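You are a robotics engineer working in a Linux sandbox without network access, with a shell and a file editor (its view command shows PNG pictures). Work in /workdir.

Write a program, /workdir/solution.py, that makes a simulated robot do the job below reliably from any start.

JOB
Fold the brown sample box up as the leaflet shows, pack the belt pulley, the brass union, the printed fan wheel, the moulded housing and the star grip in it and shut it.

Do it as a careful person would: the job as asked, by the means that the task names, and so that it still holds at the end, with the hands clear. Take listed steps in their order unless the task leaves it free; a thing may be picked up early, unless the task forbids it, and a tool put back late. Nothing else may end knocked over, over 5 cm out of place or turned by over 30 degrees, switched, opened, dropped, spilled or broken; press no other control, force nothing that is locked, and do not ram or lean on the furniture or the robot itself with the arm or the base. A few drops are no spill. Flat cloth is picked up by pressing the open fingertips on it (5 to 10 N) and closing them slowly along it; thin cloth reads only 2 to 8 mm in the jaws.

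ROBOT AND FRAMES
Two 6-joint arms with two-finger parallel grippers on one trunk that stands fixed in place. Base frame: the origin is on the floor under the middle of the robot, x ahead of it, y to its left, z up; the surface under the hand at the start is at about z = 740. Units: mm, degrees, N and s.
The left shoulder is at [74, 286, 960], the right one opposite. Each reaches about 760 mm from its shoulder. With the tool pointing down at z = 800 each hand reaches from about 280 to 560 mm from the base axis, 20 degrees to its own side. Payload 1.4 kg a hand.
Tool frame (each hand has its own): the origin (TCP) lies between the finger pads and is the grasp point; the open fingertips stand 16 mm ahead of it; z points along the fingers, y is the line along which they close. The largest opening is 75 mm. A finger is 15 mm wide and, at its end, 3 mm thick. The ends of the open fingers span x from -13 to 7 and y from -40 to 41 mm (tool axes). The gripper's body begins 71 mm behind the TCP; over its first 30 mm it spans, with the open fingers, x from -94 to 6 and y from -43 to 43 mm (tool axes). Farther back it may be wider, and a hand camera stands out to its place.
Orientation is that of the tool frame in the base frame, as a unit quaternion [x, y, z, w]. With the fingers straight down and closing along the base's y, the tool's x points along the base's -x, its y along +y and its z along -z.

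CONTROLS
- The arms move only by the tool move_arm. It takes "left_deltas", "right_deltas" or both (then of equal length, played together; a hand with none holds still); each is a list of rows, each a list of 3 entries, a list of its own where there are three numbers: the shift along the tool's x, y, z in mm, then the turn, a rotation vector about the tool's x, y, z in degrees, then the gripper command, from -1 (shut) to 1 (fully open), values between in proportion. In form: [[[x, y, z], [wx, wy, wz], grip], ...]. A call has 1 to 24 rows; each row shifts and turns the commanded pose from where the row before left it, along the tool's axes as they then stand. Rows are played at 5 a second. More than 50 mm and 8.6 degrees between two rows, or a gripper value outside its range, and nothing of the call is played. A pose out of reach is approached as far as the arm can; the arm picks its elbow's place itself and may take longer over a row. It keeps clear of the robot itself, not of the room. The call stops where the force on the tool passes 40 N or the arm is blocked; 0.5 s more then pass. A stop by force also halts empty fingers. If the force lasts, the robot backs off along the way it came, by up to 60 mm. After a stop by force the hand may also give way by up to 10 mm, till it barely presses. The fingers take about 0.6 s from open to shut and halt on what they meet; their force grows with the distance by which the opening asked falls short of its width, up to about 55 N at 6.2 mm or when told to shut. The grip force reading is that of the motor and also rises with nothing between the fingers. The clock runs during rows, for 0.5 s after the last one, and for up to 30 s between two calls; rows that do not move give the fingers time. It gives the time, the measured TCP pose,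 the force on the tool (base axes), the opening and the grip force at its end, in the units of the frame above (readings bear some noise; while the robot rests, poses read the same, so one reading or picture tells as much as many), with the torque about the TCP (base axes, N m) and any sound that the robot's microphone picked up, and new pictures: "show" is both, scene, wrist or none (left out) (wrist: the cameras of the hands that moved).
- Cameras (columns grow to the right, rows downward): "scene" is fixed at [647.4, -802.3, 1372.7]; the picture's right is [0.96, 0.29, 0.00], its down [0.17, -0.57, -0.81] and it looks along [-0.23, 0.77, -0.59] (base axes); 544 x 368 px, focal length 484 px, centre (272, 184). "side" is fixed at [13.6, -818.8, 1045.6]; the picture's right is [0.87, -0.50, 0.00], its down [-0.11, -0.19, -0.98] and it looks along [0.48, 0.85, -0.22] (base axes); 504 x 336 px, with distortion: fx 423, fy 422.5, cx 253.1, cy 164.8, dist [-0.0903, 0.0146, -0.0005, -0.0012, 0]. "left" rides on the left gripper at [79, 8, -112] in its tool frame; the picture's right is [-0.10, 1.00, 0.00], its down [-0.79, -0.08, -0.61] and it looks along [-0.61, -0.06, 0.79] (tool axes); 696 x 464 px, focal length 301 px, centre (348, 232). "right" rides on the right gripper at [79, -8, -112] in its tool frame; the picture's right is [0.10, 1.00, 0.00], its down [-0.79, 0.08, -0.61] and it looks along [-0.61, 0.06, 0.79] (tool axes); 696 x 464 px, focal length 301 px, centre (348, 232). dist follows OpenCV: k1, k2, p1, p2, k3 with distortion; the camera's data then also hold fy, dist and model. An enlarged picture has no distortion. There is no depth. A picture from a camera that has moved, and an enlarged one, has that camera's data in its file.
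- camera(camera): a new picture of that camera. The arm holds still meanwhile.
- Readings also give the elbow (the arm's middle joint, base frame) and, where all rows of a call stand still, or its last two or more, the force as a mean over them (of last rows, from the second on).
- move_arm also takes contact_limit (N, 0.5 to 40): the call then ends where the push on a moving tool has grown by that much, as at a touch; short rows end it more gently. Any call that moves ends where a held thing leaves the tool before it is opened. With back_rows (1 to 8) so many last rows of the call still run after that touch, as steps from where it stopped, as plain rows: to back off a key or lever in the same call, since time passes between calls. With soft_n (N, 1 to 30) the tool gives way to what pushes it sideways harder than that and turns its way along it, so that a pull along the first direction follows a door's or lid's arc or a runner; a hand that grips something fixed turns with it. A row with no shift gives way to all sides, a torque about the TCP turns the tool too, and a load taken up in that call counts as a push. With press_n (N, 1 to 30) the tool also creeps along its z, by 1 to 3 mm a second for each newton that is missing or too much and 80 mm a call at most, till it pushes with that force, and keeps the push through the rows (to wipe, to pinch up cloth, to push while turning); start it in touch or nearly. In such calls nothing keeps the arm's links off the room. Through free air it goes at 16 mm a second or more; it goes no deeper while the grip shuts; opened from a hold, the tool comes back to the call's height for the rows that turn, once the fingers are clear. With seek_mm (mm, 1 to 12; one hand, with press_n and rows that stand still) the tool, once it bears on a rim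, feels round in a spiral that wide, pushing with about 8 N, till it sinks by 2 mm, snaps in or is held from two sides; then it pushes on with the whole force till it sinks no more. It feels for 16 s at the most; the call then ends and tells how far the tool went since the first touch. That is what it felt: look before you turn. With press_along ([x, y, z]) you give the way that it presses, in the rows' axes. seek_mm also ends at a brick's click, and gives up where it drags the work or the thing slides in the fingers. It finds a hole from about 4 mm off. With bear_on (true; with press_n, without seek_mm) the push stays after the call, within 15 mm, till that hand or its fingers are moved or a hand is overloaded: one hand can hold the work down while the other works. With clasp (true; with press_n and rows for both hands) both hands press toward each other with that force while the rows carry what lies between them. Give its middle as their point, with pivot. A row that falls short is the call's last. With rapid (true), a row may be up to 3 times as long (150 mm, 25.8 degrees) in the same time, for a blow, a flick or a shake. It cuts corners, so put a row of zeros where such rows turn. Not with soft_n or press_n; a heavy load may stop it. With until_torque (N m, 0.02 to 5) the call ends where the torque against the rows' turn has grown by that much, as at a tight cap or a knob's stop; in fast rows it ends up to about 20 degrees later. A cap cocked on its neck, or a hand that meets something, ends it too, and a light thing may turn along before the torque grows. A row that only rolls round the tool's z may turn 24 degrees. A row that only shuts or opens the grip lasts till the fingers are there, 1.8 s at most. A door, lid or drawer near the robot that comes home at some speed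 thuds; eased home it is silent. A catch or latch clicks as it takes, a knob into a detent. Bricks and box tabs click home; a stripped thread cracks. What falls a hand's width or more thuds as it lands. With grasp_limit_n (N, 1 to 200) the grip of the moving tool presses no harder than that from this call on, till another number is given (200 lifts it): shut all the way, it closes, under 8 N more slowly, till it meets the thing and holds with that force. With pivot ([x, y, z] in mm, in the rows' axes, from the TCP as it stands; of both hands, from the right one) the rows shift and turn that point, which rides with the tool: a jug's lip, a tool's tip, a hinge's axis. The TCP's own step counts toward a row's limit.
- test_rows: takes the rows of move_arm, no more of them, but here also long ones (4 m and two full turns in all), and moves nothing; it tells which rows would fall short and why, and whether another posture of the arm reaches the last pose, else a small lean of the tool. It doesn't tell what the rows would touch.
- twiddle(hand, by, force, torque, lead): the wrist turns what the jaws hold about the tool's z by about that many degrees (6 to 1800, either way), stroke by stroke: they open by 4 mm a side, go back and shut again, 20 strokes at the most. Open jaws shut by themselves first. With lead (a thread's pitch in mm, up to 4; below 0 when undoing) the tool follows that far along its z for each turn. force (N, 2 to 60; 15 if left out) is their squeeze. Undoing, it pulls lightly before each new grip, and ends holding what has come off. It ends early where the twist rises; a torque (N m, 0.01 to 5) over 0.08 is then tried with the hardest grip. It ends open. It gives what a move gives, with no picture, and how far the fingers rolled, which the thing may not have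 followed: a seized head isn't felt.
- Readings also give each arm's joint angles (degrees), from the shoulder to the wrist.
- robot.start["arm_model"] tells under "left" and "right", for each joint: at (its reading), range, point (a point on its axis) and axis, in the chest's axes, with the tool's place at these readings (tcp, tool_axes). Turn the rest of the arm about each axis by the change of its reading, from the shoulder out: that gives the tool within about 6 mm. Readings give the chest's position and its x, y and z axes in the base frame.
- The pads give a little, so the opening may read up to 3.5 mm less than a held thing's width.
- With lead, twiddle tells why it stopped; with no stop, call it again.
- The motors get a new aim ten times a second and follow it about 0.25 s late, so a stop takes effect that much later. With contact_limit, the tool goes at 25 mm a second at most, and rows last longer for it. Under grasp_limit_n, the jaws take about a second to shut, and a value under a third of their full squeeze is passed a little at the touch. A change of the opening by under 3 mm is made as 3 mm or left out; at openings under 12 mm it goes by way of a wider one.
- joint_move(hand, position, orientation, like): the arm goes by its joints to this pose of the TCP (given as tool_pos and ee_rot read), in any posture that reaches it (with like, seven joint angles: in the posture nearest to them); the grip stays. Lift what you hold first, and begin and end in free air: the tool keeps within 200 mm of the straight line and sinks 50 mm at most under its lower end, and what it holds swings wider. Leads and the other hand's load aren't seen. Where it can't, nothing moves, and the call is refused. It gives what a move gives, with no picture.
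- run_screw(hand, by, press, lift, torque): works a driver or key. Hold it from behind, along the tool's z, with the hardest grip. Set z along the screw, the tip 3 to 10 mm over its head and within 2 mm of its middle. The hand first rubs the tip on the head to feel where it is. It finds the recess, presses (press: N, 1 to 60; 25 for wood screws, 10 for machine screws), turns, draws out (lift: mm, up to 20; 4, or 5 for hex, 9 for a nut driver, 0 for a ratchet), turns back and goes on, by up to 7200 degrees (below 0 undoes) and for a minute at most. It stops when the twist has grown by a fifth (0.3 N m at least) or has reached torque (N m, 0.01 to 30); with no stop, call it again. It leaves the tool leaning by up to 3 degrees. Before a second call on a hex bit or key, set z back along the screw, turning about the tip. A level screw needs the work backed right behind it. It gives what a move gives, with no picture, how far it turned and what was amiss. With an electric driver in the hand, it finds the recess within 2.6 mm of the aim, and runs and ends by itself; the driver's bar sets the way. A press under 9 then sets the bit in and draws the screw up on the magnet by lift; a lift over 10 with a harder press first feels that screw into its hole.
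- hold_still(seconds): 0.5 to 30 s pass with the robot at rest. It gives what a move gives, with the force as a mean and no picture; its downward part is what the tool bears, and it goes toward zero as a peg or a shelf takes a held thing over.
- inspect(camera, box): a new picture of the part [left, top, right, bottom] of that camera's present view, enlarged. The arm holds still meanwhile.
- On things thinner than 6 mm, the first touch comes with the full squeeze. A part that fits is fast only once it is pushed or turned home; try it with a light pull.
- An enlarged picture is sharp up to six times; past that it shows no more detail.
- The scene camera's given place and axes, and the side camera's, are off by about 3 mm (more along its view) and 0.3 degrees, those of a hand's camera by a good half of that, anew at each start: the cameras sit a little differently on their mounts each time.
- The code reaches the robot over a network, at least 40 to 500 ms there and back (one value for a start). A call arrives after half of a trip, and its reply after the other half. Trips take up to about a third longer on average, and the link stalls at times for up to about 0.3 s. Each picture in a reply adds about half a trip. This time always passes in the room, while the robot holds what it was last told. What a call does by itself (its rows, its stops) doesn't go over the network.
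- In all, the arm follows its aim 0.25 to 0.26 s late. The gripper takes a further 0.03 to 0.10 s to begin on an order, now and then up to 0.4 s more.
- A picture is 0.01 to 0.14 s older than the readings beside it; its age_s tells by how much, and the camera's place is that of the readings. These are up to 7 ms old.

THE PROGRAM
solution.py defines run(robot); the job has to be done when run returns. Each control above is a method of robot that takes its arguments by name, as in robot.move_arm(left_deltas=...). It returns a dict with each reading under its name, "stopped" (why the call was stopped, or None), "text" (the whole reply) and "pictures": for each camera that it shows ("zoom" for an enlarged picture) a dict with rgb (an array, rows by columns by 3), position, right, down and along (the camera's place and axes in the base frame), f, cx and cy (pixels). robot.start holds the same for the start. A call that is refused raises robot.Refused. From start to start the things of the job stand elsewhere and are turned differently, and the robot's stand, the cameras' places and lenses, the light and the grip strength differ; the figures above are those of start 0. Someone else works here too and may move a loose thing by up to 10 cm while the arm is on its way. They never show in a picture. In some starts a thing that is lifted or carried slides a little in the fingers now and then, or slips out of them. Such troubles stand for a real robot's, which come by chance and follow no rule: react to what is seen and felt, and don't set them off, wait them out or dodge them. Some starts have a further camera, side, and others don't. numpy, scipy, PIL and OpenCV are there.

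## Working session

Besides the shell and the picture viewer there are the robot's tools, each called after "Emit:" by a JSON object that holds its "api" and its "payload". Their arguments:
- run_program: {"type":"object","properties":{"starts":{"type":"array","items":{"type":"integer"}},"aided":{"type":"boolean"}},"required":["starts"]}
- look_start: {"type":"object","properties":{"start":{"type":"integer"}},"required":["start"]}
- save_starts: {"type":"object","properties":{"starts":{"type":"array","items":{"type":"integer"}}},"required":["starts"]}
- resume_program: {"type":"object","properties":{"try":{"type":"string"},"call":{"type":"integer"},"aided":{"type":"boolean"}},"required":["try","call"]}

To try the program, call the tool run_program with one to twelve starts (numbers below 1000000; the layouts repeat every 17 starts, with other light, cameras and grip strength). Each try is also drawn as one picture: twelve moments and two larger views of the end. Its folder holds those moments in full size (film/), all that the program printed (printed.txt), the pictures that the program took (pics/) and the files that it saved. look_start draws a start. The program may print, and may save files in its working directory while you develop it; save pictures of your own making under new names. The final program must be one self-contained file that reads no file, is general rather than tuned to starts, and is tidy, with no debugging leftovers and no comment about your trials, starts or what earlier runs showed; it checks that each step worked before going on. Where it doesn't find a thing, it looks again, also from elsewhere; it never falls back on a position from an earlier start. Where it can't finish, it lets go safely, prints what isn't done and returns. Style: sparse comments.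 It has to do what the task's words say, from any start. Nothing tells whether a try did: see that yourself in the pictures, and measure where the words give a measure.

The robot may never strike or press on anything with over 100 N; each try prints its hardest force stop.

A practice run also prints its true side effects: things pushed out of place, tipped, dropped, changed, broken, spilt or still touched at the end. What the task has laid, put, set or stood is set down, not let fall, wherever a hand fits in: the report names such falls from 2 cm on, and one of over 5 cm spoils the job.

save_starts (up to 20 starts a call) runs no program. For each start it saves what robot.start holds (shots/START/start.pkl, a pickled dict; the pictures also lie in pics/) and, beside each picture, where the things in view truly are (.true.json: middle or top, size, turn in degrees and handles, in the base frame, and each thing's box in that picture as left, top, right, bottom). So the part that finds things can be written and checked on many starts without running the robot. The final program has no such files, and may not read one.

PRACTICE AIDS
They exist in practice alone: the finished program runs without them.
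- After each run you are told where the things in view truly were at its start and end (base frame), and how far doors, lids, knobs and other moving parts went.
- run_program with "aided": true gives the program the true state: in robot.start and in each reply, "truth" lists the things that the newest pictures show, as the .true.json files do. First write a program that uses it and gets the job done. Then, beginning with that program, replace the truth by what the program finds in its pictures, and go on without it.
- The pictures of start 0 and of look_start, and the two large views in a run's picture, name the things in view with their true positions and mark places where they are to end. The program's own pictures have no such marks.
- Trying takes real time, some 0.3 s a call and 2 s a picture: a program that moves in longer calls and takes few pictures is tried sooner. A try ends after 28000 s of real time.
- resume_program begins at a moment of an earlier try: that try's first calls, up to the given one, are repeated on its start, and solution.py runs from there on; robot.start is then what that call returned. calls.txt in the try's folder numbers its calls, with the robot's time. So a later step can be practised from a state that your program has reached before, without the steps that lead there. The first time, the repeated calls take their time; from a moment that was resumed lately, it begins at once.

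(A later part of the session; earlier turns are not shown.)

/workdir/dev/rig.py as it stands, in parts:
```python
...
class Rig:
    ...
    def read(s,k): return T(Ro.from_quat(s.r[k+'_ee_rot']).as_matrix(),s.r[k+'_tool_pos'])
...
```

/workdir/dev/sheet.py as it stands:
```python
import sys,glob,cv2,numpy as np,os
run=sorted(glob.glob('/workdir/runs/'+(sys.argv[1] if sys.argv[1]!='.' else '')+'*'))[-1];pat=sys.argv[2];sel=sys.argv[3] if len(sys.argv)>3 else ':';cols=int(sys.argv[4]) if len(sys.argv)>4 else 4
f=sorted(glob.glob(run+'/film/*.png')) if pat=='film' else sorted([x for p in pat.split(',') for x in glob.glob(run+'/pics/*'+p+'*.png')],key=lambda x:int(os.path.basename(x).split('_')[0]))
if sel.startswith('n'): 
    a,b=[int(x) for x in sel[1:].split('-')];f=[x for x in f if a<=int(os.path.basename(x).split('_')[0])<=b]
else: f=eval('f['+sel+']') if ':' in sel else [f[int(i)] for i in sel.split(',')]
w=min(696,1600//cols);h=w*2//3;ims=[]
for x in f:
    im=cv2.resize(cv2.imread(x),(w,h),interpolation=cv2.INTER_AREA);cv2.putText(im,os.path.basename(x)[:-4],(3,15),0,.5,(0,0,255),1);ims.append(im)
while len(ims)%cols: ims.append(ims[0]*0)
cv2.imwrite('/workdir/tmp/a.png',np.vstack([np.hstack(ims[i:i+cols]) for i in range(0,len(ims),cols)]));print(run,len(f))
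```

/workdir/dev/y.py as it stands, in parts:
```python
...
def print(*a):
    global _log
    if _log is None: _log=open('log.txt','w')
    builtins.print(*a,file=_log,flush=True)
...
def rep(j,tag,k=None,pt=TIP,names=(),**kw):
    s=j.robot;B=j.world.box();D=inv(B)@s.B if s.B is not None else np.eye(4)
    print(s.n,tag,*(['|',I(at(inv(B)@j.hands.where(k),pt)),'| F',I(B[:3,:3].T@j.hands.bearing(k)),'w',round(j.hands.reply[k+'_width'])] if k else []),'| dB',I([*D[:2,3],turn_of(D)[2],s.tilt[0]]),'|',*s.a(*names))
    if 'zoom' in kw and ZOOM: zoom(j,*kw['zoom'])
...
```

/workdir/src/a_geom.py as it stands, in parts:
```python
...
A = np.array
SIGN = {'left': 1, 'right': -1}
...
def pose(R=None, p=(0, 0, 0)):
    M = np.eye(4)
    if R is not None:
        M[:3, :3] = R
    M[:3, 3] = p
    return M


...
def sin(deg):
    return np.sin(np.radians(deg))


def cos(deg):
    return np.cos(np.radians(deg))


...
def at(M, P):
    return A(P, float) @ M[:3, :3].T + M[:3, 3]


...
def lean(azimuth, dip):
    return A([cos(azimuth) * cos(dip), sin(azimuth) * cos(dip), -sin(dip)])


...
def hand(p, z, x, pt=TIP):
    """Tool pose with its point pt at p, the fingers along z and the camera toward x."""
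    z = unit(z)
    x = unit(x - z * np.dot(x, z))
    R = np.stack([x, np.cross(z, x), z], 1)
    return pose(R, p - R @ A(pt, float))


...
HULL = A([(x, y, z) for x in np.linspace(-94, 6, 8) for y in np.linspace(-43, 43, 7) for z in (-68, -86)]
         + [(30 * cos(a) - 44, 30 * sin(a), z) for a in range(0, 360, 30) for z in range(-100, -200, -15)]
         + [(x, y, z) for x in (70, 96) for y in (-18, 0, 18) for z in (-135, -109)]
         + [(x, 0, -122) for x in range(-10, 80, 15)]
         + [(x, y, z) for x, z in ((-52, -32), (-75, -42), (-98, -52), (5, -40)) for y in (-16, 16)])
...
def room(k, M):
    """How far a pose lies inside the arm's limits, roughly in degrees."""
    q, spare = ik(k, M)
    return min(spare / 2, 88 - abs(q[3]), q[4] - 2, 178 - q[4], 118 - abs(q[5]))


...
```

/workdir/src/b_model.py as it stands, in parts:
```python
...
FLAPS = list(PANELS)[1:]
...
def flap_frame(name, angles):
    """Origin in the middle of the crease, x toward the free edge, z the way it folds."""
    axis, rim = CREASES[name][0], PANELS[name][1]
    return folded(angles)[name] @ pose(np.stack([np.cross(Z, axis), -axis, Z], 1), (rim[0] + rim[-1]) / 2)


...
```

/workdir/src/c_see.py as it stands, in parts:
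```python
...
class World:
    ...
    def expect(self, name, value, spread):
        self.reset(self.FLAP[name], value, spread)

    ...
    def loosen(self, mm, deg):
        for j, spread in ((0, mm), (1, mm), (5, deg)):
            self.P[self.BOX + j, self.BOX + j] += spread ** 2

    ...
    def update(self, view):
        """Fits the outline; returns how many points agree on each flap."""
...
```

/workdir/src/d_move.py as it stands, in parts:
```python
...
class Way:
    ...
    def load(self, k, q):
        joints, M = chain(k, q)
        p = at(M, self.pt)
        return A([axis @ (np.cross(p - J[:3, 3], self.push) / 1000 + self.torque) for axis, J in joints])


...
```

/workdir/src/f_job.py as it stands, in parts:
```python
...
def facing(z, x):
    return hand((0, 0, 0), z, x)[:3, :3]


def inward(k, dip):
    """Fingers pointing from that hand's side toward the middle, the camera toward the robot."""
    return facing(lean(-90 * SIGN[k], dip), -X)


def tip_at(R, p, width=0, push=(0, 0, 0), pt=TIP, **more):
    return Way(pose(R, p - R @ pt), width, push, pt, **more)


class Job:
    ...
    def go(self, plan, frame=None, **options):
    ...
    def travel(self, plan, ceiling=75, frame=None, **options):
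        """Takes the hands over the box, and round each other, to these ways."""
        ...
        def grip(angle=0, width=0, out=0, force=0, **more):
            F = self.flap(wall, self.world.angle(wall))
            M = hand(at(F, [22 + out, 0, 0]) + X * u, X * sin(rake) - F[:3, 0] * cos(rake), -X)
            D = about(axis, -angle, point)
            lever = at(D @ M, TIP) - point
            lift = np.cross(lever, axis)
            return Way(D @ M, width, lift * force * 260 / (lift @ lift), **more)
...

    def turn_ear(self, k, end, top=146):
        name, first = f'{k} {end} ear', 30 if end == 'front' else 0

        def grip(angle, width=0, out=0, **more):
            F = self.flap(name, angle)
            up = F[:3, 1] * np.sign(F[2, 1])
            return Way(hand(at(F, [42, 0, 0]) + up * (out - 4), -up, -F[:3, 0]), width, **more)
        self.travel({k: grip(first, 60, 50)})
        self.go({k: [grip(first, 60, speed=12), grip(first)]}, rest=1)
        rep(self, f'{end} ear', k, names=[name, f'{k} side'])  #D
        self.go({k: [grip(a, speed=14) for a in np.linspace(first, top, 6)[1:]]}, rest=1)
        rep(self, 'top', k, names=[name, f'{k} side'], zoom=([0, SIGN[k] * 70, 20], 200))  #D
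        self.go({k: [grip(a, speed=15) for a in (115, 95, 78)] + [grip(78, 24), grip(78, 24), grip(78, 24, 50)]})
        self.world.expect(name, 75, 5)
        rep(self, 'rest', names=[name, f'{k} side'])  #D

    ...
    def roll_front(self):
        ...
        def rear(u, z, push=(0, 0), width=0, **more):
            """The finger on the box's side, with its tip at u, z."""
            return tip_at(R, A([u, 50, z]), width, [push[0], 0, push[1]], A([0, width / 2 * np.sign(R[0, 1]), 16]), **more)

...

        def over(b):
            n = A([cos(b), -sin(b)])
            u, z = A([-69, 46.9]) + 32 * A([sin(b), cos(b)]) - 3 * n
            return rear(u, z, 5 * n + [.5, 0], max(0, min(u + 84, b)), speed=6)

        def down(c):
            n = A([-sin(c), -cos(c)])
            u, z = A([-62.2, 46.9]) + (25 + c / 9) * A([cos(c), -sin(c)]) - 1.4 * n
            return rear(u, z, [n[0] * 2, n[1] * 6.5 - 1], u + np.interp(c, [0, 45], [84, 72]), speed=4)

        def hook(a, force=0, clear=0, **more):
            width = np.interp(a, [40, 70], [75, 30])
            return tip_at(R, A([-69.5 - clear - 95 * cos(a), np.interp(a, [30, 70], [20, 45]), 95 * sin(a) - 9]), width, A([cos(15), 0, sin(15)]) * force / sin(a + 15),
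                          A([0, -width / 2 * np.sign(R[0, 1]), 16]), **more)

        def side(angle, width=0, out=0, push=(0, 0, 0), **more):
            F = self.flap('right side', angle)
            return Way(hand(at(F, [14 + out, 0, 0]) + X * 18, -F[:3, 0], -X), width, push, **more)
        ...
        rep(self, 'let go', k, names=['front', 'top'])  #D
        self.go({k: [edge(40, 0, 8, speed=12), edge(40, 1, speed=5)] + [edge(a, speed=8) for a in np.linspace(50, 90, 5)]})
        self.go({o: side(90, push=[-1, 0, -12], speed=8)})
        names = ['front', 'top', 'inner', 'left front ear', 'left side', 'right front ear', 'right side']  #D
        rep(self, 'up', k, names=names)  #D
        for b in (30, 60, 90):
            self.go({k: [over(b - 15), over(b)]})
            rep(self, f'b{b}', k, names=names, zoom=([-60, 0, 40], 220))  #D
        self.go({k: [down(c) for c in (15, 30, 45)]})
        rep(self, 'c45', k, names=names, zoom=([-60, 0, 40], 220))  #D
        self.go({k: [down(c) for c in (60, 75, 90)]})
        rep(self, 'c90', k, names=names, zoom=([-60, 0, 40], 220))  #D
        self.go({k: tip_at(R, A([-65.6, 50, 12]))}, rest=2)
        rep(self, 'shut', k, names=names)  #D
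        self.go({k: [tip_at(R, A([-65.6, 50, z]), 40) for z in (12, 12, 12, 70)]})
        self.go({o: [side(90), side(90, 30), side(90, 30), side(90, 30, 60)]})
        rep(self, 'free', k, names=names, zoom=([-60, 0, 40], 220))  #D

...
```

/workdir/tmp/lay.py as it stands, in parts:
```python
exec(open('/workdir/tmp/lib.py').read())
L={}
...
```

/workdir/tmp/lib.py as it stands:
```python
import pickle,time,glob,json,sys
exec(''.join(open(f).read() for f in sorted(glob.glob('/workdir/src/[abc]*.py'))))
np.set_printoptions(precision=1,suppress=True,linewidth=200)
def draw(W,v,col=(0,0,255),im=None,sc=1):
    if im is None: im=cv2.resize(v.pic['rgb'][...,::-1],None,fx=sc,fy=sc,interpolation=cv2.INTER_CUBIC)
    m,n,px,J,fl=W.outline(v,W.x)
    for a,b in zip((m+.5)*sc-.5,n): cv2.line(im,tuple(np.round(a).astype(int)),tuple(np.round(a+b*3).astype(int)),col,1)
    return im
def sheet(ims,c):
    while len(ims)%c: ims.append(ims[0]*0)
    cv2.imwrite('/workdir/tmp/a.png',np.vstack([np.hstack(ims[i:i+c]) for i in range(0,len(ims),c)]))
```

```bash
cd /workdir && ls runs | tail -8; ls runs/032*/; ls runs/032*/pics | tail; cat runs/032*/log.txt | tail -20; ls tmp | head -80
```

```text
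025_start13
026_start13
027_start13
028_start13
029_start13
030_start13
031_start13
032_start13
calls.txt
film
film.png
log.txt
marks.pkl
pics
printed.txt
solution.py
views.pkl
124_zoom.json
124_zoom.png
126_zoom.json
126_zoom.png
128_zoom.json
128_zoom.png
130_zoom.json
130_zoom.png
135_zoom.json
135_zoom.png
# front 80 227
82 held | 19 -98 15 | F -2 -0 -13 w 2 | dB 4 -5 -0 0 | 24.4 70.2 72.3
84 hooked | -66 37 89 | F -1 4 1 w 30 | dB 8 -3 -1 0 | 74.9 6.6
85 let go | -154 50 78 | F -1 2 -0 w 0 | dB 8 -3 -1 0 | 33.9 1.1
87 up | -74 47 83 | F 3 1 -1 w 0 | dB 8 -3 -1 0 | 81.3 7.1 6.1 85.7 66.6 89.0 89.2
88 b30 | -65 48 80 | F 1 2 -4 w 28 | dB 10 -2 -2 0 | 90.7 14.5 11.7 95.6 66.6 90.2 89.3
90 b60 | -63 49 71 | F 3 1 -6 w 41 | dB 10 -1 -2 0 | 90.7 33.4 13.3 102.8 67.7 90.8 89.4
92 b90 | -58 47 57 | F -1 2 -8 w 48 | dB 10 -1 -2 0 | 90.6 64.1 13.0 115.2 79.0 90.1 89.4
94 c45 | -51 46 45 | F -1 0 -13 w 32 | dB 10 -2 -2 0 | 88.1 91.8 11.8 103.4 91.8 89.5 89.4
96 c90 | -54 46 45 | F 2 -0 -19 w 19 | dB 10 -2 -2 0 | 88.4 88.2 19.7 102.3 91.8 89.5 89.4
98 shut | -55 47 45 | F 4 -1 -18 w 18 | dB 10 -2 -2 0 | 88.5 87.9 22.5 100.9 91.8 89.5 89.4
100 free | -65 50 67 | F -1 0 0 w 40 | dB 10 -2 -2 0 | 71.1 68.0 12.8 84.8 79.0 84.8 79.0
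a.png
b.png
c1.py
c2.py
c3.py
c4.py
c5.py
c6.py
c7.py
c8.py
cal1.pkl
cap.py
cap2.py
cap3.py
dbg.py
dry
f1.py
f2.py
k.py
lay.py
layouts.pkl
lib.py
lin.pkl
ortho.npy
rect.py
res.pkl
t1.py
t2.py
t3.py
t4.py
t5.py
top.py
tr.py
```

View /workdir/start0/pics/000_scene.png

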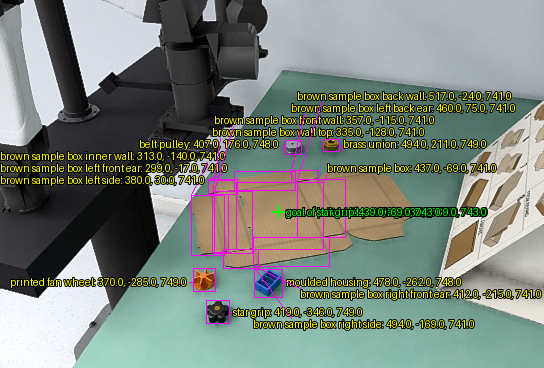

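```bash
cd /workdir && python3 dev/sheet.py . zoom -6: 3
```

```text
/workdir/runs/032_start13 6
```

View /workdir/tmp/a.png

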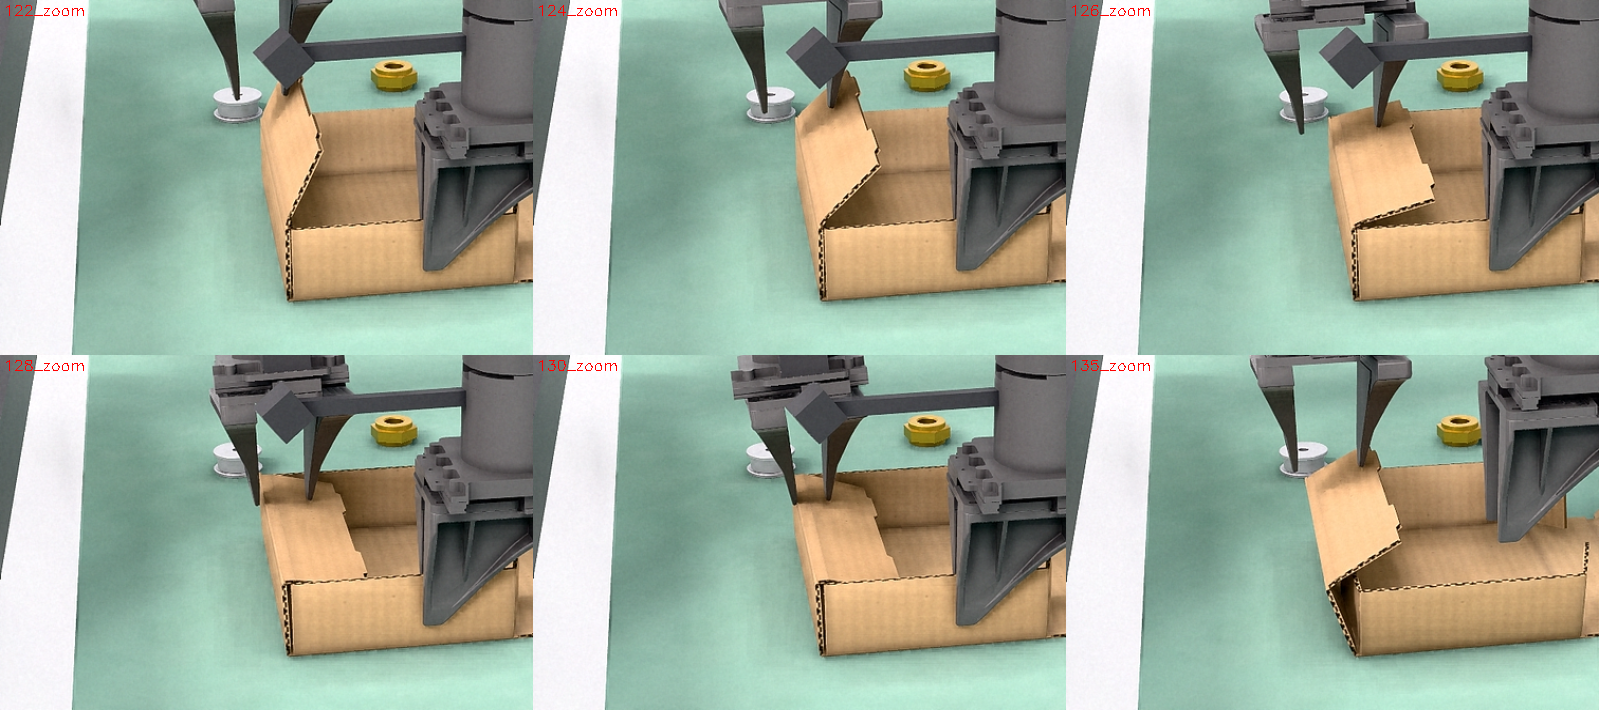

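```bash
cd /workdir && python3 - <<'E'
import re
s=open('src/f_job.py').read()
s=s.replace("""    def turn_ear(self, k, end, top=146):
        name, first = f'{k} {end} ear', 30 if end == 'front' else 0
""","""    def turn_ear(self, k, end):
        name = f'{k} {end} ear'
        first, top, rest = (30, 114, 58) if end == 'front' else (0, 146, 77)
""")
s=s.replace("""        self.go({k: [grip(a, speed=15) for a in (115, 95, 78)] + [grip(78, 24), grip(78, 24), grip(78, 24, 50)]})
        self.world.expect(name, 75, 5)""","""        self.go({k: [grip(a, speed=15) for a in np.linspace(top, rest, 4)[1:]] + [grip(rest, 24), grip(rest, 24), grip(rest, 24, 50)]})
        self.world.expect(name, rest, 5)""")
a=s.index("        def over(b):");b=s.index("        def hook(a")
s=s[:a]+"""        def over(b):
            n = A([cos(b), -sin(b)])
            u, z = A([-69, 46.9]) + 33 * A([sin(b), cos(b)]) - 2 * n
            return rear(u, z, 6 * n + [.8, 0], max(0, min(u + 80, b)), speed=6)

"""+s[b:]
a=s.index("        self.go({k: [down(c) for c in (15");b=s.index("        self.go({o: [side(90), side(90, 30)")
s=s[:a]+"""        self.go({k: [rear(-38, 38, [.5, -7], 40, speed=5), rear(-39, 28, [0, -6], 34, speed=5)]})
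        rep(self, 'z28', k, names=names, zoom=([-60, 0, 40], 220))  #D
        self.go({k: rear(-41, 14, [0, -4], 30, speed=5)})
        rep(self, 'z14', k, names=names, zoom=([-60, 0, 40], 220))  #D
        self.go({k: [rear(-71 + w, 14, [0, -2], w, speed=3) for w in (20, 10)] + [tip_at(R, A([-65.6, 50, 14]))]}, rest=2)
        rep(self, 'shut', k, names=names, zoom=([-60, 0, 40], 220))  #D
        self.go({k: [tip_at(R, A([-65.6, 50, z]), 40) for z in (14, 14, 14, 70)]})
"""+s[b:]
open('src/f_job.py','w').write(s)
E
python3 -c "
import pickle,glob
for r in ('023','028'):
    for d in glob.glob('runs/%s*'%r):
        print(d,{k:pickle.loads(v)['n'] for k,v in pickle.load(open(d+'/marks.pkl','rb')).items()})
"; dev/b && python3 dev/fake.py 13 && dev/b "from=023_start13:left ears"
```

```text
runs/023_start13 {'calibrate': 0, 'straighten': 5, 'tip left': 9, 'left side': 16, 'tip right': 25, 'right side': 33, 'left ears': 42, 'right ears': 57, 'tip front': 72, 'front': 80, 'end': 97}
runs/023_start4 {'calibrate': 0, 'straighten': 5, 'tip left': 9, 'left side': 16, 'tip right': 25, 'right side': 33, 'left ears': 42, 'right ears': 57, 'tip front': 72, 'front': 80, 'end': 81}
runs/028_start13 {'tip front': 72, 'front': 80, 'end': 82}
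layout 13 sim time 254
   right side CLASH 34 box left 2
   left ears CLASH 44 beam left 7
   left ears CLASH 52 hands 11
   right ears CLASH 57 hands 14
   right ears CLASH 59 beam right 7
   tip front CLASH 72 hands 14
   tip front CLASH 75 beam left -6
resume 023_start13 call 42
```

Emit:
{"api": "resume_program", "payload": {"try": "023_start13", "call": 42, "aided": true}}

```text
start 13: the program ran to its end; ended at 275 s after 60 calls; force stops 0; side effects: none; picture: runs/033_start13/film.png
truly, at the start (base frame, mm): brown sample box middle [404.0, -59.0, 741.0], turned -89.0 degrees; belt pulley middle [320.0, 217.0, 748.0], turned -58.0 degrees; brown sample box inside top [406.0, -59.0, 743.0], turned -89.0 degrees; brass union middle [452.0, 261.0, 749.0], turned -21.0 degrees; printed fan wheel middle [285.0, -249.0, 749.0], turned -98.0 degrees; moulded housing middle [430.0, -262.0, 748.0], turned 105.0 degrees; star grip middle [356.0, -331.0, 749.0], turned -88.0 degrees; brown sample box right front ear middle [313.0, -175.0, 741.0], turned to -0.0 degrees (shut 90.0, open 0.0); brown sample box right side middle [407.0, -173.0, 741.0], turned to 0.0 degrees (shut 90.0, open 0.0); brown sample box left front ear middle [307.0, 53.0, 741.0], turned to -0.0 degrees (shut 90.0, open 0.0); brown sample box front wall middle [312.0, -61.0, 741.0], turned to -0.0 degrees (shut 90.0, open 0.0); brown sample box wall top middle [286.0, -62.0, 741.0], turned to -0.0 degrees (shut 90.0, open 0.0); brown sample box inner wall middle [261.0, -62.0, 741.0], turned to 0.0 degrees (shut 90.0, open 0.0); brown sample box right back ear middle [498.0, -170.0, 741.0], turned to 0.0 degrees (shut 90.0, open 0.0); brown sample box left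 side middle [401.0, 55.0, 741.0], turned to 0.0 degrees (shut 90.0, open 0.0); brown sample box back wall middle [496.0, -56.0, 741.0], turned to -0.0 degrees (shut 90.0, open 0.0)
truly, at the end (base frame, mm): brown sample box middle [393.0, -13.0, 741.0], turned -92.0 degrees; belt pulley middle [320.0, 217.0, 748.0], turned -58.0 degrees; brown sample box inside top [394.0, -13.0, 743.0], turned -92.0 degrees; brass union middle [452.0, 261.0, 749.0], turned -21.0 degrees; printed fan wheel middle [285.0, -249.0, 749.0], turned -98.0 degrees; moulded housing middle [430.0, -262.0, 748.0], turned 105.0 degrees; star grip middle [356.0, -331.0, 749.0], turned -88.0 degrees; brown sample box wall top middle [327.0, -11.0, 787.0], turned to 75.7 degrees (shut 90.0, open 0.0); brown sample box left front ear middle [329.0, 52.0, 765.0], turned to 89.6 degrees (shut 90.0, open 0.0); brown sample box right side middle [390.0, -105.0, 764.0], turned to 89.2 degrees (shut 90.0, open 0.0); brown sample box inner wall middle [330.0, -11.0, 766.0], turned to 103.1 degrees (shut 90.0, open 0.0); brown sample box front wall middle [323.0, -11.0, 764.0], turned to 89.6 degrees (shut 90.0, open 0.0); brown sample box right back ear middle [462.0, -82.0, 764.0], turned to 77.0 degrees (shut 90.0, open 0.0); brown sample box left side middle [396.0, 79.0, 764.0], turned to 88.5 degrees (shut 90.0, open 0.0); brown sample box right front ear middle [325.0, -74.0, 764.0], turned to 89.6 degrees (shut 90.0, open 0.0); brown sample box back wall middle [484.0, -16.0, 742.0], turned to 0.0 degrees (shut 90.0, open 0.0)
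truly, parts that move: brown sample box right front ear turns from 90 (shut) to 0 (open) degrees: -0 at the start, -2.8 to 113.2 on the way, 89.6 at the end; brown sample box right side turns from 90 (shut) to 0 (open) degrees: 0 at the start, -0.1 to 135.8 on the way, 89.2 at the end; brown sample box left front ear turns from 90 (shut) to 0 (open) degrees: -0 at the start, -3.3 to 115.9 on the way, 89.6 at the end; brown sample box front wall turns from 90 (shut) to 0 (open) degrees: -0 at the start, -0.1 to 90.7 on the way, 89.6 at the end; brown sample box wall top turns from 90 (shut) to 0 (open) degrees: -0 at the start, -0 to 96.6 on the way, 75.7 at the end; brown sample box inner wall turns from 90 (shut) to 0 (open) degrees: 0 at the start, 0 to 109.1 on the way, 103.1 at the end; brown sample box right back ear turns from 90 (shut) to 0 (open) degrees: 0 at the start, -2.8 to 144.4 on the way, 77 at the end; brown sample box left side turns from 90 (shut) to 0 (open) degrees: 0 at the start, 0 to 136.1 on the way, 88.5 at the end
```

```bash
cd /workdir && dev/lg; python3 dev/sheet.py . zoom -6: 3
```

```text
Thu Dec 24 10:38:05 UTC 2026
== runs/033_start13
# left ears 42 117
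47 front ear | -103 77 26 | F 0 -0 -1 w 2 | dB 5 -4 0 0 | 29.2 69.9
48 top | -48 58 33 | F 0 -1 1 w 2 | dB 5 -4 0 0 | 112.4 69.4
50 rest | dB 5 -4 0 0 | 58.0 69.5
52 back ear | 108 98 19 | F -1 0 -0 w 2 | dB 5 -4 0 0 | -0.6 69.7
54 top | 31 75 27 | F 2 -1 -1 w 2 | dB 5 -4 0 0 | 145.8 70.3
56 rest | dB 5 -4 0 0 | 78.0 70.6
# right ears 57 163
62 front ear | -103 -77 25 | F -2 -1 -0 w 2 | dB 6 -3 0 0 | 29.9 72.5
63 top | -46 -58 31 | F -3 -1 3 w 2 | dB 6 -3 0 0 | 113.2 72.0
65 rest | dB 6 -3 0 0 | 58.5 71.8
67 back ear | 108 -97 19 | F 1 -0 -0 w 2 | dB 6 -3 0 0 | -0.8 71.8
69 top | 34 -73 26 | F -4 -2 0 w 2 | dB 6 -3 0 0 | 144.4 73.6
71 rest | dB 6 -3 0 0 | 77.1 72.7
# tip front 72 211
CLASH 72 hands 10
CLASH 75 beam left -2
76 top | -45 96 77 | F -1 -4 -2 w 2 | dB -23 -4 0 55 | 53.9 72.7
80 set | dB 3 -6 0 0 | 24.3 73.0
# front 80 232
82 held | 20 -92 17 | F -4 -0 -13 w 2 | dB 7 1 -1 0 | 24.0 71.6 57.9
84 hooked | -66 35 89 | F 4 -1 1 w 30 | dB 9 2 -2 0 | 73.8 7.5
85 let go | -154 48 76 | F -0 2 1 w 0 | dB 9 2 -2 0 | 32.9 1.0
87 up | -77 48 83 | F 3 -1 -3 w 0 | dB 9 2 -2 0 | 78.7 7.7 6.8 83.5 60.6 88.7 88.7
88 b30 | -60 50 79 | F 9 -6 -3 w 25 | dB 11 3 -4 0 | 90.7 17.4 12.3 97.9 61.1 90.2 88.9
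90 b60 | -51 48 68 | F 3 1 -7 w 39 | dB 12 3 -4 0 | 90.6 43.9 13.9 109.5 67.1 90.1 89.0
92 b90 | -48 46 54 | F 4 -4 -8 w 43 | dB 12 3 -4 0 | 90.6 68.8 13.7 115.8 82.2 90.0 89.0
94 z28 | -48 46 31 | F -1 -0 -6 w 34 | dB 11 3 -4 0 | 89.5 96.6 29.8 89.6 90.0 89.6 89.8
96 z14 | -49 46 15 | F -2 2 -4 w 30 | dB 10 3 -3 0 | 88.9 96.1 53.0 89.5 89.9 89.5 89.7
98 shut | -59 48 16 | F -2 3 1 w 9 | dB 10 3 -3 0 | 89.9 71.0 109.1 89.6 88.3 89.6 89.3
101 free | -63 49 72 | F 0 -1 0 w 40 | dB 10 3 -3 0 | 89.6 75.7 103.1 89.6 88.5 89.6 89.2
/workdir/runs/033_start13 6
```

View /workdir/tmp/a.png

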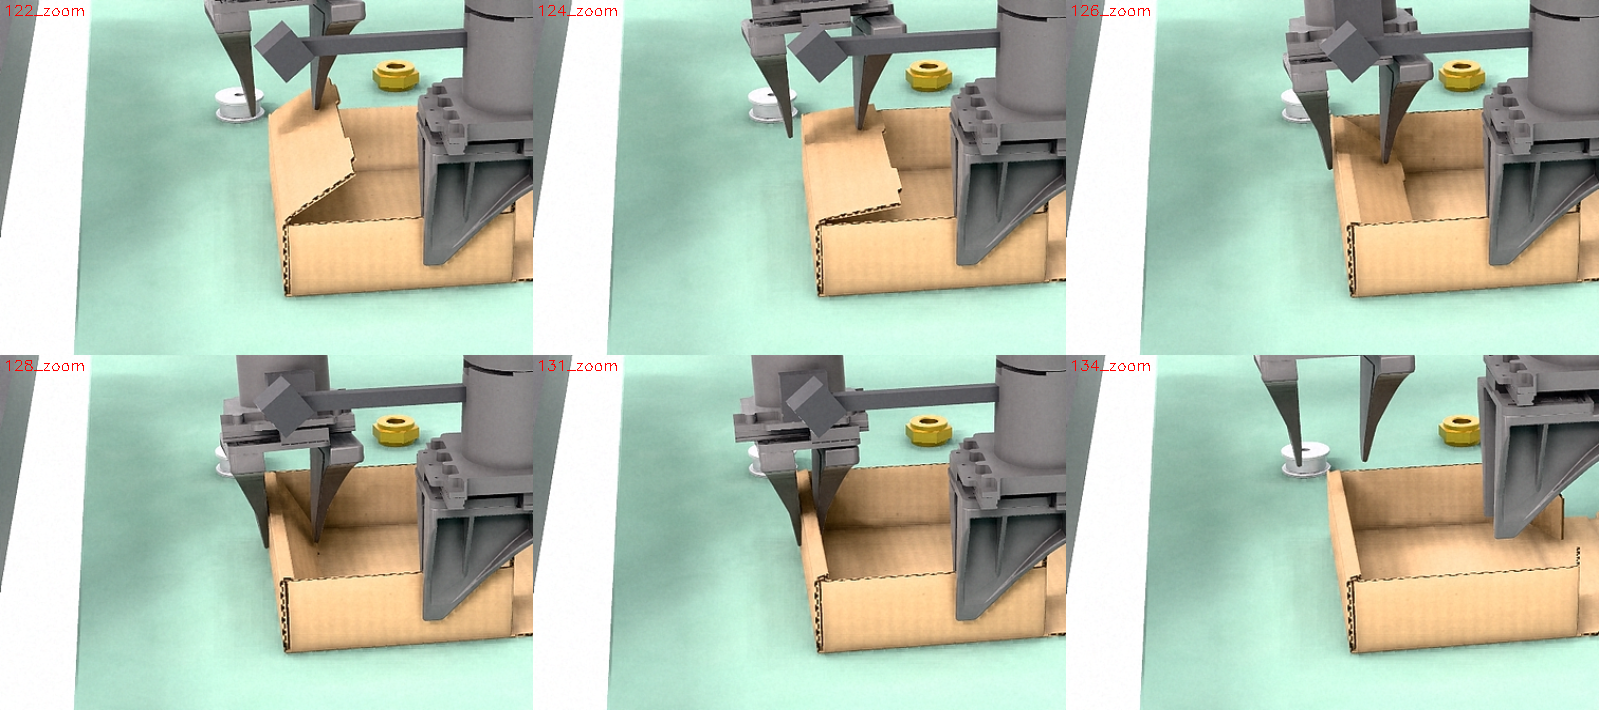

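```bash
cd /workdir && tail -12 runs/033_start13/calls.txt | cut -c1-220; cat > dev/t1.py <<'E'
def show(j,tag):
    r=j.hands.reply;print(tag,[k for k in r if not k.startswith(('left','right'))],'|',[l[:80] for l in r['text'].split('\n') if not l.startswith(('left','right','truth'))][:6])
def probe(j):
    k='left';R=facing(lean(-90,81),Y);names=['front','top','inner']
    j.world.loosen(5,3)
    for n in ('front','top','inner','left side','right side','left front ear','right front ear'): j.world.expect(n,90,2)
    j.travel({k:tip_at(inward(k,75),[30,60,90],75),'right':tip_at(inward('right',75),[20,-130,110],75)},look=True)
    rep(j,'looked',k,names=names)
    R=inward(k,70)
    j.travel({k:tip_at(facing(lean(-170,60),[0,1,0]) if 0 else R,[-65.5,10,60])})
    for f in (0,4,8,14,20):
        j.go({k:tip_at(R,[-65.5,10,51],push=[0,0,-f],speed=5)},rest=2);rep(j,f'press {f}',k,names=names);show(j,f)
    j.go({k:tip_at(R,[-65.5,10,80])},rest=2);rep(j,'off',k,names=names,zoom=([-60,0,20],130,'scene'))
Job.steps=lambda j:[('end',lambda:probe(j))]
E
dev/b from=033_start13:end add=dev/t1.py
```

```text
91 260.6 s inspect
92 262.8 s move_arm
93 263.0 s inspect
94 264.8 s move_arm
95 265.1 s inspect
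96 267.0 s move_arm
97 267.2 s inspect
98 269.5 s move_arm
99 269.7 s inspect
100 271.8 s move_arm
101 274.2 s move_arm
102 274.4 s inspect
resume 033_start13 call 102
```

Emit:
{"api": "resume_program", "payload": {"try": "033_start13", "call": 102, "aided": true}}

```text
start 13: the program ran to its end; ended at 294 s after 9 calls; force stops 0; side effects: none; picture: runs/034_start13/film.png
truly, at the start (base frame, mm): brown sample box middle [404.0, -59.0, 741.0], turned -89.0 degrees; belt pulley middle [320.0, 217.0, 748.0], turned -58.0 degrees; brown sample box inside top [406.0, -59.0, 743.0], turned -89.0 degrees; brass union middle [452.0, 261.0, 749.0], turned -21.0 degrees; printed fan wheel middle [285.0, -249.0, 749.0], turned -98.0 degrees; moulded housing middle [430.0, -262.0, 748.0], turned 105.0 degrees; star grip middle [356.0, -331.0, 749.0], turned -88.0 degrees; brown sample box right front ear middle [313.0, -175.0, 741.0], turned to -0.0 degrees (shut 90.0, open 0.0); brown sample box right side middle [407.0, -173.0, 741.0], turned to 0.0 degrees (shut 90.0, open 0.0); brown sample box left front ear middle [307.0, 53.0, 741.0], turned to -0.0 degrees (shut 90.0, open 0.0); brown sample box front wall middle [312.0, -61.0, 741.0], turned to -0.0 degrees (shut 90.0, open 0.0); brown sample box wall top middle [286.0, -62.0, 741.0], turned to -0.0 degrees (shut 90.0, open 0.0); brown sample box inner wall middle [261.0, -62.0, 741.0], turned to 0.0 degrees (shut 90.0, open 0.0); brown sample box right back ear middle [498.0, -170.0, 741.0], turned to 0.0 degrees (shut 90.0, open 0.0); brown sample box left side middle [401.0, 55.0, 741.0], turned to 0.0 degrees (shut 90.0, open 0.0); brown sample box back wall middle [496.0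, -56.0, 741.0], turned to -0.0 degrees (shut 90.0, open 0.0)
truly, at the end (base frame, mm): brown sample box middle [389.0, -9.0, 742.0], turned -92.0 degrees; belt pulley middle [320.0, 217.0, 748.0], turned -58.0 degrees; brown sample box inside top [390.0, -9.0, 743.0], turned -92.0 degrees; brass union middle [452.0, 261.0, 749.0], turned -21.0 degrees; printed fan wheel middle [285.0, -249.0, 749.0], turned -98.0 degrees; moulded housing middle [430.0, -262.0, 748.0], turned 105.0 degrees; star grip middle [356.0, -331.0, 749.0], turned -88.0 degrees; brown sample box wall top middle [323.0, -6.0, 787.0], turned to 86.0 degrees (shut 90.0, open 0.0); brown sample box inner wall middle [326.0, -6.0, 765.0], turned to 93.1 degrees (shut 90.0, open 0.0); brown sample box front wall middle [319.0, -6.0, 764.0], turned to 89.4 degrees (shut 90.0, open 0.0); brown sample box left front ear middle [325.0, 57.0, 765.0], turned to 89.6 degrees (shut 90.0, open 0.0); brown sample box right front ear middle [320.0, -69.0, 765.0], turned to 89.6 degrees (shut 90.0, open 0.0); brown sample box right side middle [385.0, -101.0, 764.0], turned to 89.0 degrees (shut 90.0, open 0.0); brown sample box left side middle [392.0, 83.0, 764.0], turned to 89.0 degrees (shut 90.0, open 0.0); brown sample box right back ear middle [457.0, -79.0, 764.0], turned to 77.0 degrees (shut 90.0, open 0.0); brown sample box left back ear middle [467.0, 56.0, 764.0], turned to 67.2 degrees (shut 90.0, open 0.0)
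truly, parts that move: brown sample box right front ear turns from 90 (shut) to 0 (open) degrees: -0 at the start, -1.1 to 113.2 on the way, 89.6 at the end; brown sample box right side turns from 90 (shut) to 0 (open) degrees: 0 at the start, 0 to 89.8 on the way, 89 at the end; brown sample box left front ear turns from 90 (shut) to 0 (open) degrees: -0 at the start, -1.1 to 115.9 on the way, 89.6 at the end; brown sample box front wall turns from 90 (shut) to 0 (open) degrees: -0 at the start, -0.1 to 90.7 on the way, 89.4 at the end; brown sample box wall top turns from 90 (shut) to 0 (open) degrees: -0 at the start, -0 to 96.6 on the way, 86 at the end; brown sample box inner wall turns from 90 (shut) to 0 (open) degrees: 0 at the start, 0 to 109.1 on the way, 93.1 at the end; brown sample box right back ear turns from 90 (shut) to 0 (open) degrees: 0 at the start, -1.1 to 144.4 on the way, 77 at the end; brown sample box left side turns from 90 (shut) to 0 (open) degrees: 0 at the start, 0 to 90 on the way, 89 at the end
```

```bash
cd /workdir && dev/lg | cut -c1-330; python3 dev/sheet.py . zoom,left,right -3: 3
```

```text
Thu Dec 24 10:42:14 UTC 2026
== runs/034_start13
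# end 102 274
  look 103 left 110 [-6.2 -4.3  0. ]
103 looked | 23 53 91 | F 1 -0 -0 w 75 | dB 6 -3 -0 0 | 89.6 75.7 103.1
105 press 0 | -66 10 52 | F -0 1 -1 w 0 | dB 6 -3 -0 0 | 89.6 75.7 103.1
0 ['stopped', 'text', 'clock', 'chest position', 'chest axes', 'truth', 'pictures'] | ['clock: 283.5', 'chest position: [0.2, -0.1, 959.8]', 'chest axes: [[1.0, 0.0, 0.0], [0.0, 1.0, 0.0], [0.0, 0.0, 1.0]]']
SOUND 106 heard: click, click
106 press 4 | -66 10 50 | F -0 0 -4 w 0 | dB 6 -3 -0 0 | 89.4 80.5 98.4
4 ['stopped', 'text', 'clock', 'chest position', 'chest axes', 'heard', 'truth', 'pictures'] | ['clock: 285.5', 'chest position: [0.2, -0.1, 959.8]', 'chest axes: [[1.0, 0.0, 0.0], [0.0, 1.0, 0.0], [0.0, 0.0, 1.0]]', 'heard: click, click']
107 press 8 | -66 10 50 | F -1 -1 -10 w 0 | dB 6 -3 -0 0 | 89.4 80.5 98.4
8 ['stopped', 'text', 'clock', 'chest position', 'chest axes', 'truth', 'pictures'] | ['clock: 287.4', 'chest position: [0.1, -0.1, 959.8]', 'chest axes: [[1.0, 0.0, 0.0001], [0.0, 1.0, 0.0], [-0.0001, 0.0, 1.0]]']
108 press 14 | -66 9 50 | F -0 -0 -14 w 0 | dB 6 -3 -0 0 | 89.4 80.7 98.3
14 ['stopped', 'text', 'clock', 'chest position', 'chest axes', 'truth', 'pictures'] | ['clock: 289.5', 'chest position: [0.1, -0.1, 959.8]', 'chest axes: [[1.0, 0.0, 0.0001], [0.0, 1.0, 0.0], [-0.0001, 0.0, 1.0]]']
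109 press 20 | -65 10 50 | F -0 2 -19 w 0 | dB 6 -3 -0 0 | 89.5 85.6 93.4
20 ['stopped', 'text', 'clock', 'chest position', 'chest axes', 'truth', 'pictures'] | ['clock: 291.7', 'chest position: [0.0, -0.1, 959.8]', 'chest axes: [[1.0, 0.0, 0.0002], [0.0, 1.0, 0.0], [-0.0002, 0.0, 1.0]]']
110 off | -66 9 82 | F -0 -1 0 w 0 | dB 2 1 -0 0 | 89.4 86.0 93.1
/workdir/runs/034_start13 3
```

View /workdir/tmp/a.png

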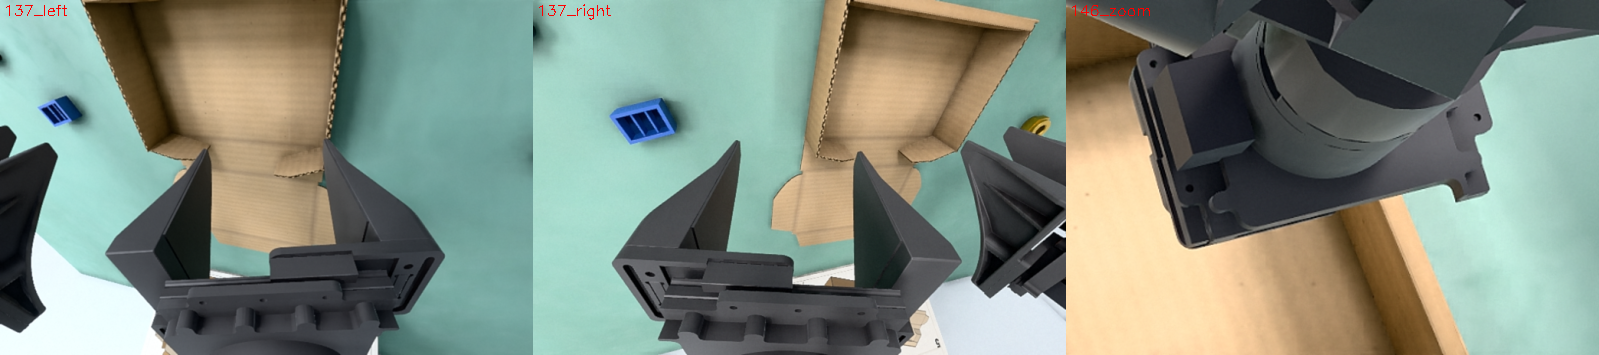

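```bash
cd /workdir
grep -h -E "top|set" runs/02[1-3]*/log.txt | head -30; python3 - <<'E'
import pickle,glob
for d in sorted(glob.glob('/workdir/runs/02[23]*'))+glob.glob('/workdir/runs/034*'):
    V=pickle.load(open(d+'/views.pkl','rb'))
    print(d[-12:],[(v['n'],{k:a for k,a in v['ang'].items() if 'wing' in k or k in('lid','tuck')},v['x'][[42+10,42+14-0]].round(1)) for v in V[-1:]])
E
python3 - <<'E'
exec(open('/workdir/tmp/lib.py').read())
print(FLAPS)
for d in sorted(glob.glob('/workdir/runs/02[23]*'))+glob.glob('/workdir/runs/034*'):
    V=pickle.load(open(d+'/views.pkl','rb'))
    print(d[-12:],[(v['n'],v['x'][[42+FLAPS.index('left wing'),42+FLAPS.index('right wing')]].round(1)) for v in V[-8::2]])
E
```

```text
13 top | 27 -75 123 | F -2 0 -1 w 70 | dB 5 -6 -0 2 | 2.1 1.5
16 set | dB 6 -8 -0 0 | 6.1 1.5
STOP 29 stopped in row 14 (left hand): the force on the tool passed its limit at 40 N (the readings are from after the stop); the commanded pose is now the me
29 top | 21 85 14 | F 1 -0 0 w 2 | dB 6 -29 -2 2 | -0.0 28.4
33 set | dB 16 -17 3 0 | -0.0 67.5
STOP 56 stopped in row 11 (right hand): the force on the tool passed its limit at 52 N (the readings are from after the stop); the commanded pose is now the m
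STOP 57 stopped in row 11 (right hand): the force on the tool passed its limit at 40 N (the readings are from after the stop); the commanded pose is now the m
STOP 60 stopped in row 12 (right hand): the force on the tool passed its limit at 40 N (the readings are from after the stop); the commanded pose is now the m
13 top | 29 -80 122 | F 2 1 -0 w 69 | dB -2 5 0 2 | 2.4 1.5
16 set | dB -2 5 1 0 | 6.5 1.5
STOP 29 stopped in row 13 (left hand): the force on the tool passed its limit at 42 N (the readings are from after the stop); the commanded pose is now the me
29 top | 16 89 17 | F -4 -0 0 w 2 | dB -4 -12 0 2 | -0.1 36.8
33 set | dB 8 -4 4 0 | -0.0 73.4
STOP 56 stopped in row 11 (right hand): the force on the tool passed its limit at 54 N (the readings are from after the stop); the commanded pose is now the m
STOP 57 stopped in row 7 (right hand): the force on the tool passed its limit at 40 N (the readings are from after the stop); the commanded pose is now the me
STOP 60 stopped in row 9 (right hand): the force on the tool passed its limit at 40 N (the readings are from after the stop); the commanded pose is now the me
STOP 61 stopped in row 19 (right hand): the arm was blocked (hand on something outside); the commanded pose is now the measured one
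13 top | 39 -71 124 | F 3 3 2 w 70 | dB 7 4 -0 2 | 2.0 1.2
16 set | dB 7 4 -0 0 | 3.7 1.2
STOP 29 stopped in row 16 (left hand): the force on the tool passed its limit at 40 N (the readings are from after the stop); the commanded pose is now the me
29 top | 28 87 15 | F -3 -2 0 w 2 | dB 17 -16 -0 3 | -0.1 19.6
33 set | dB 20 -7 -0 0 | -0.0 58.6
STOP 56 stopped in row 10 (right hand): the force on the tool passed its limit at 56 N (the readings are from after the stop); the commanded pose is now the m
STOP 57 stopped in row 6 (right hand): the force on the tool passed its limit at 40 N (the readings are from after the stop); the commanded pose is now the me
STOP 60 stopped in row 9 (right hand): the force on the tool passed its limit at 40 N (the readings are from after the stop); the commanded pose is now the me
STOP 61 stopped in row 13 (right hand): the force on the tool passed its limit at 40 N (the readings are from after the stop); the commanded pose is now the m
13 top | 36 -71 123 | F 9 5 2 w 70 | dB 5 -2 0 2 | 1.7 1.3
16 set | dB 6 -3 0 0 | 3.3 1.3
29 top | 18 58 120 | F 6 -8 2 w 2 | dB 6 -17 -0 32 | 31.3 71.4
33 set | dB 7 -5 -0 0 | 11.6 69.4
['front', 'top', 'inner', 'back', 'lid', 'tuck', 'left side', 'left front ear', 'left back ear', 'left wing', 'right side', 'right front ear', 'right back ear', 'right wing']
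/022_start13 [(26, array([ 1.1, -0. ])), (34, array([ 1.5, -0. ])), (43, array([1.5, 0.8])), (54, array([1.5, 1.9]))]
s/022_start4 [(26, array([ 1.5, -0. ])), (34, array([ 1.9, -0. ])), (43, array([1.7, 1. ])), (54, array([1.8, 1.5]))]
/023_start13 [(43, array([ 1.5, -0. ])), (58, array([ 1.5, -0. ])), (73, array([ 1.5, -0. ])), (81, array([ 1.5, -0. ]))]
s/023_start4 [(34, array([ 1.7, -0. ])), (43, array([1.6, 0.8])), (58, array([1.6, 1.2])), (73, array([1.7, 1.5]))]
/034_start13 [(103, array([1.5, 0. ]))]Traceback (most recent call last):
  File "<stdin>", line 4, in <module>
IndexError: index 56 is out of bounds for axis 0 with size 56
```

```bash
cd /workdir && cat > tmp/r1.py <<'E'
exec(open('/workdir/tmp/lib.py').read())
import itertools
def ang(**k):
    a={n:0. for n in FLAPS}
    for n in ('front','top','inner','left side','right side','left front ear','right front ear','left back ear','right back ear'): a[n]=90
    a.update({n.replace('_',' '):v for n,v in k.items()});return a
def wing(k,back,lid,th,r,L,rho):
    a=ang(back=back,lid=lid);a[k+' wing']=th;F=flap_frame(k+' wing',a);up=F[:3,1]*SIGN[k]*-1
    up=up*np.sign(up[2]);rad=F[:3,0]
    return hand(F[:3,3]+rad*r+up*(L-64.8),-(rad*cos(rho)+up*sin(rho)),-up)
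def low(M): return at(M,HULL)[:,2].min()-740
for X0 in (335,380):
  for lid in (0,12,20,29):
    res=[]
    for rho in range(-20,56,5):
      for g in (0,8,15):
        for L in (60,75,90):
            rm=lo=999
            for Y0 in (-35,25,85):
                B=pose(None,(X0,Y0,740))
                for k in SIGN:
                    for r in (25,-25):
                        M=B@wing(k,48,lid,g,r,L,rho);rm=min(rm,room(k,M));lo=min(lo,low(M))
            res.append((round(min(rm,(lo-30)/2)),round(rm),round(lo),rho,g,L))
    print('hem',X0,48+lid,[max(x for x in res if x[4]==g)[1:] for g in (0,8,15)])
    res=[]
    for rho in range(0,56,5):
        for L in (60,75,90):
            rm=lo=999
            for Y0 in (-35,25,85):
                B=pose(None,(X0,Y0,740))
                for k in SIGN:
                    for th in (30,60,90,120):
                        M=B@wing(k,48,lid,th,18,L,rho);rm=min(rm,room(k,M));lo=min(lo,low(M))
            res.append((round(min(rm,(lo-30)/2)),round(rm),round(lo),rho,L))
    print('  turn',[x[1:] for x in sorted(res)[-3:]])
E
python3 tmp/r1.py; python3 - <<'E'
import pickle
print(open('/workdir/tmp/lay.py').read()[:600])
E
```

```text
hem 335 48 [(-33, 83, 45, 0, 60), (1, 28, 0, 8, 90), (17, 66, 15, 15, 90)]
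  turn [(6, 57, 5, 60), (7, 57, 0, 75), (11, 46, 0, 60)]
hem 335 60 [(-11, 72, 35, 0, 60), (11, 58, 25, 8, 60), (26, 79, 25, 15, 75)]
  turn [(14, 69, 10, 75), (20, 58, 0, 90), (15, 70, 5, 90)]
hem 335 68 [(4, 116, 50, 0, 60), (22, 72, 30, 8, 60), (31, 92, 30, 15, 75)]
  turn [(20, 73, 20, 60), (21, 74, 15, 75), (21, 75, 10, 90)]
hem 335 77 [(20, 123, 50, 0, 60), (33, 100, 40, 8, 60), (41, 117, 45, 15, 60)]
  turn [(27, 90, 30, 60), (27, 91, 25, 75), (27, 92, 20, 90)]
hem 380 48 [(-35, 63, 35, 0, 60), (0, 19, -5, 8, 90), (14, 56, 10, 15, 90)]
  turn [(-6, 57, 5, 60), (-4, 57, 0, 75), (0, 46, 0, 60)]
hem 380 60 [(-25, 96, 45, 0, 60), (3, 36, 10, 8, 75), (20, 80, 20, 15, 90)]
  turn [(14, 45, 0, 75), (8, 57, 5, 75), (11, 58, 0, 90)]
hem 380 68 [(-12, 78, 35, 0, 60), (15, 59, 25, 8, 60), (27, 93, 25, 15, 90)]
  turn [(14, 60, 15, 60), (15, 61, 10, 75), (18, 63, 5, 90)]
hem 380 77 [(11, 110, 45, 0, 60), (27, 87, 35, 8, 60), (35, 120, 35, 15, 90)]
  turn [(20, 76, 25, 60), (21, 77, 20, 75), (22, 79, 15, 90)]
exec(open('/workdir/tmp/lib.py').read())
L={}
for n in range(17):
    th={}
    for f in glob.glob(f'/workdir/shots/{n}/pics/*.true.json'):
        for t in json.load(open(f))['things']: th[t['name']]=t
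    st=pickle.load(open(f'/workdir/shots/{n}/start.pkl','rb'));c=st['pictures']['scene'];C=hand(c['position'],c['along'],c['right'],(0,0,0))
    xs,ys=np.meshgrid(np.arange(100,900,2),np.arange(-100,100,20));m=project(c,at(inv(C),np.dstack([xs,ys,0*xs+740])));im=sample(c['rgb'].astype(np.float32),m)
    xs2,ys2=np.meshgrid(np.arange(100,900,2),[-420,-400,-380,380,400]);im=sample(c['rgb'].astype
```

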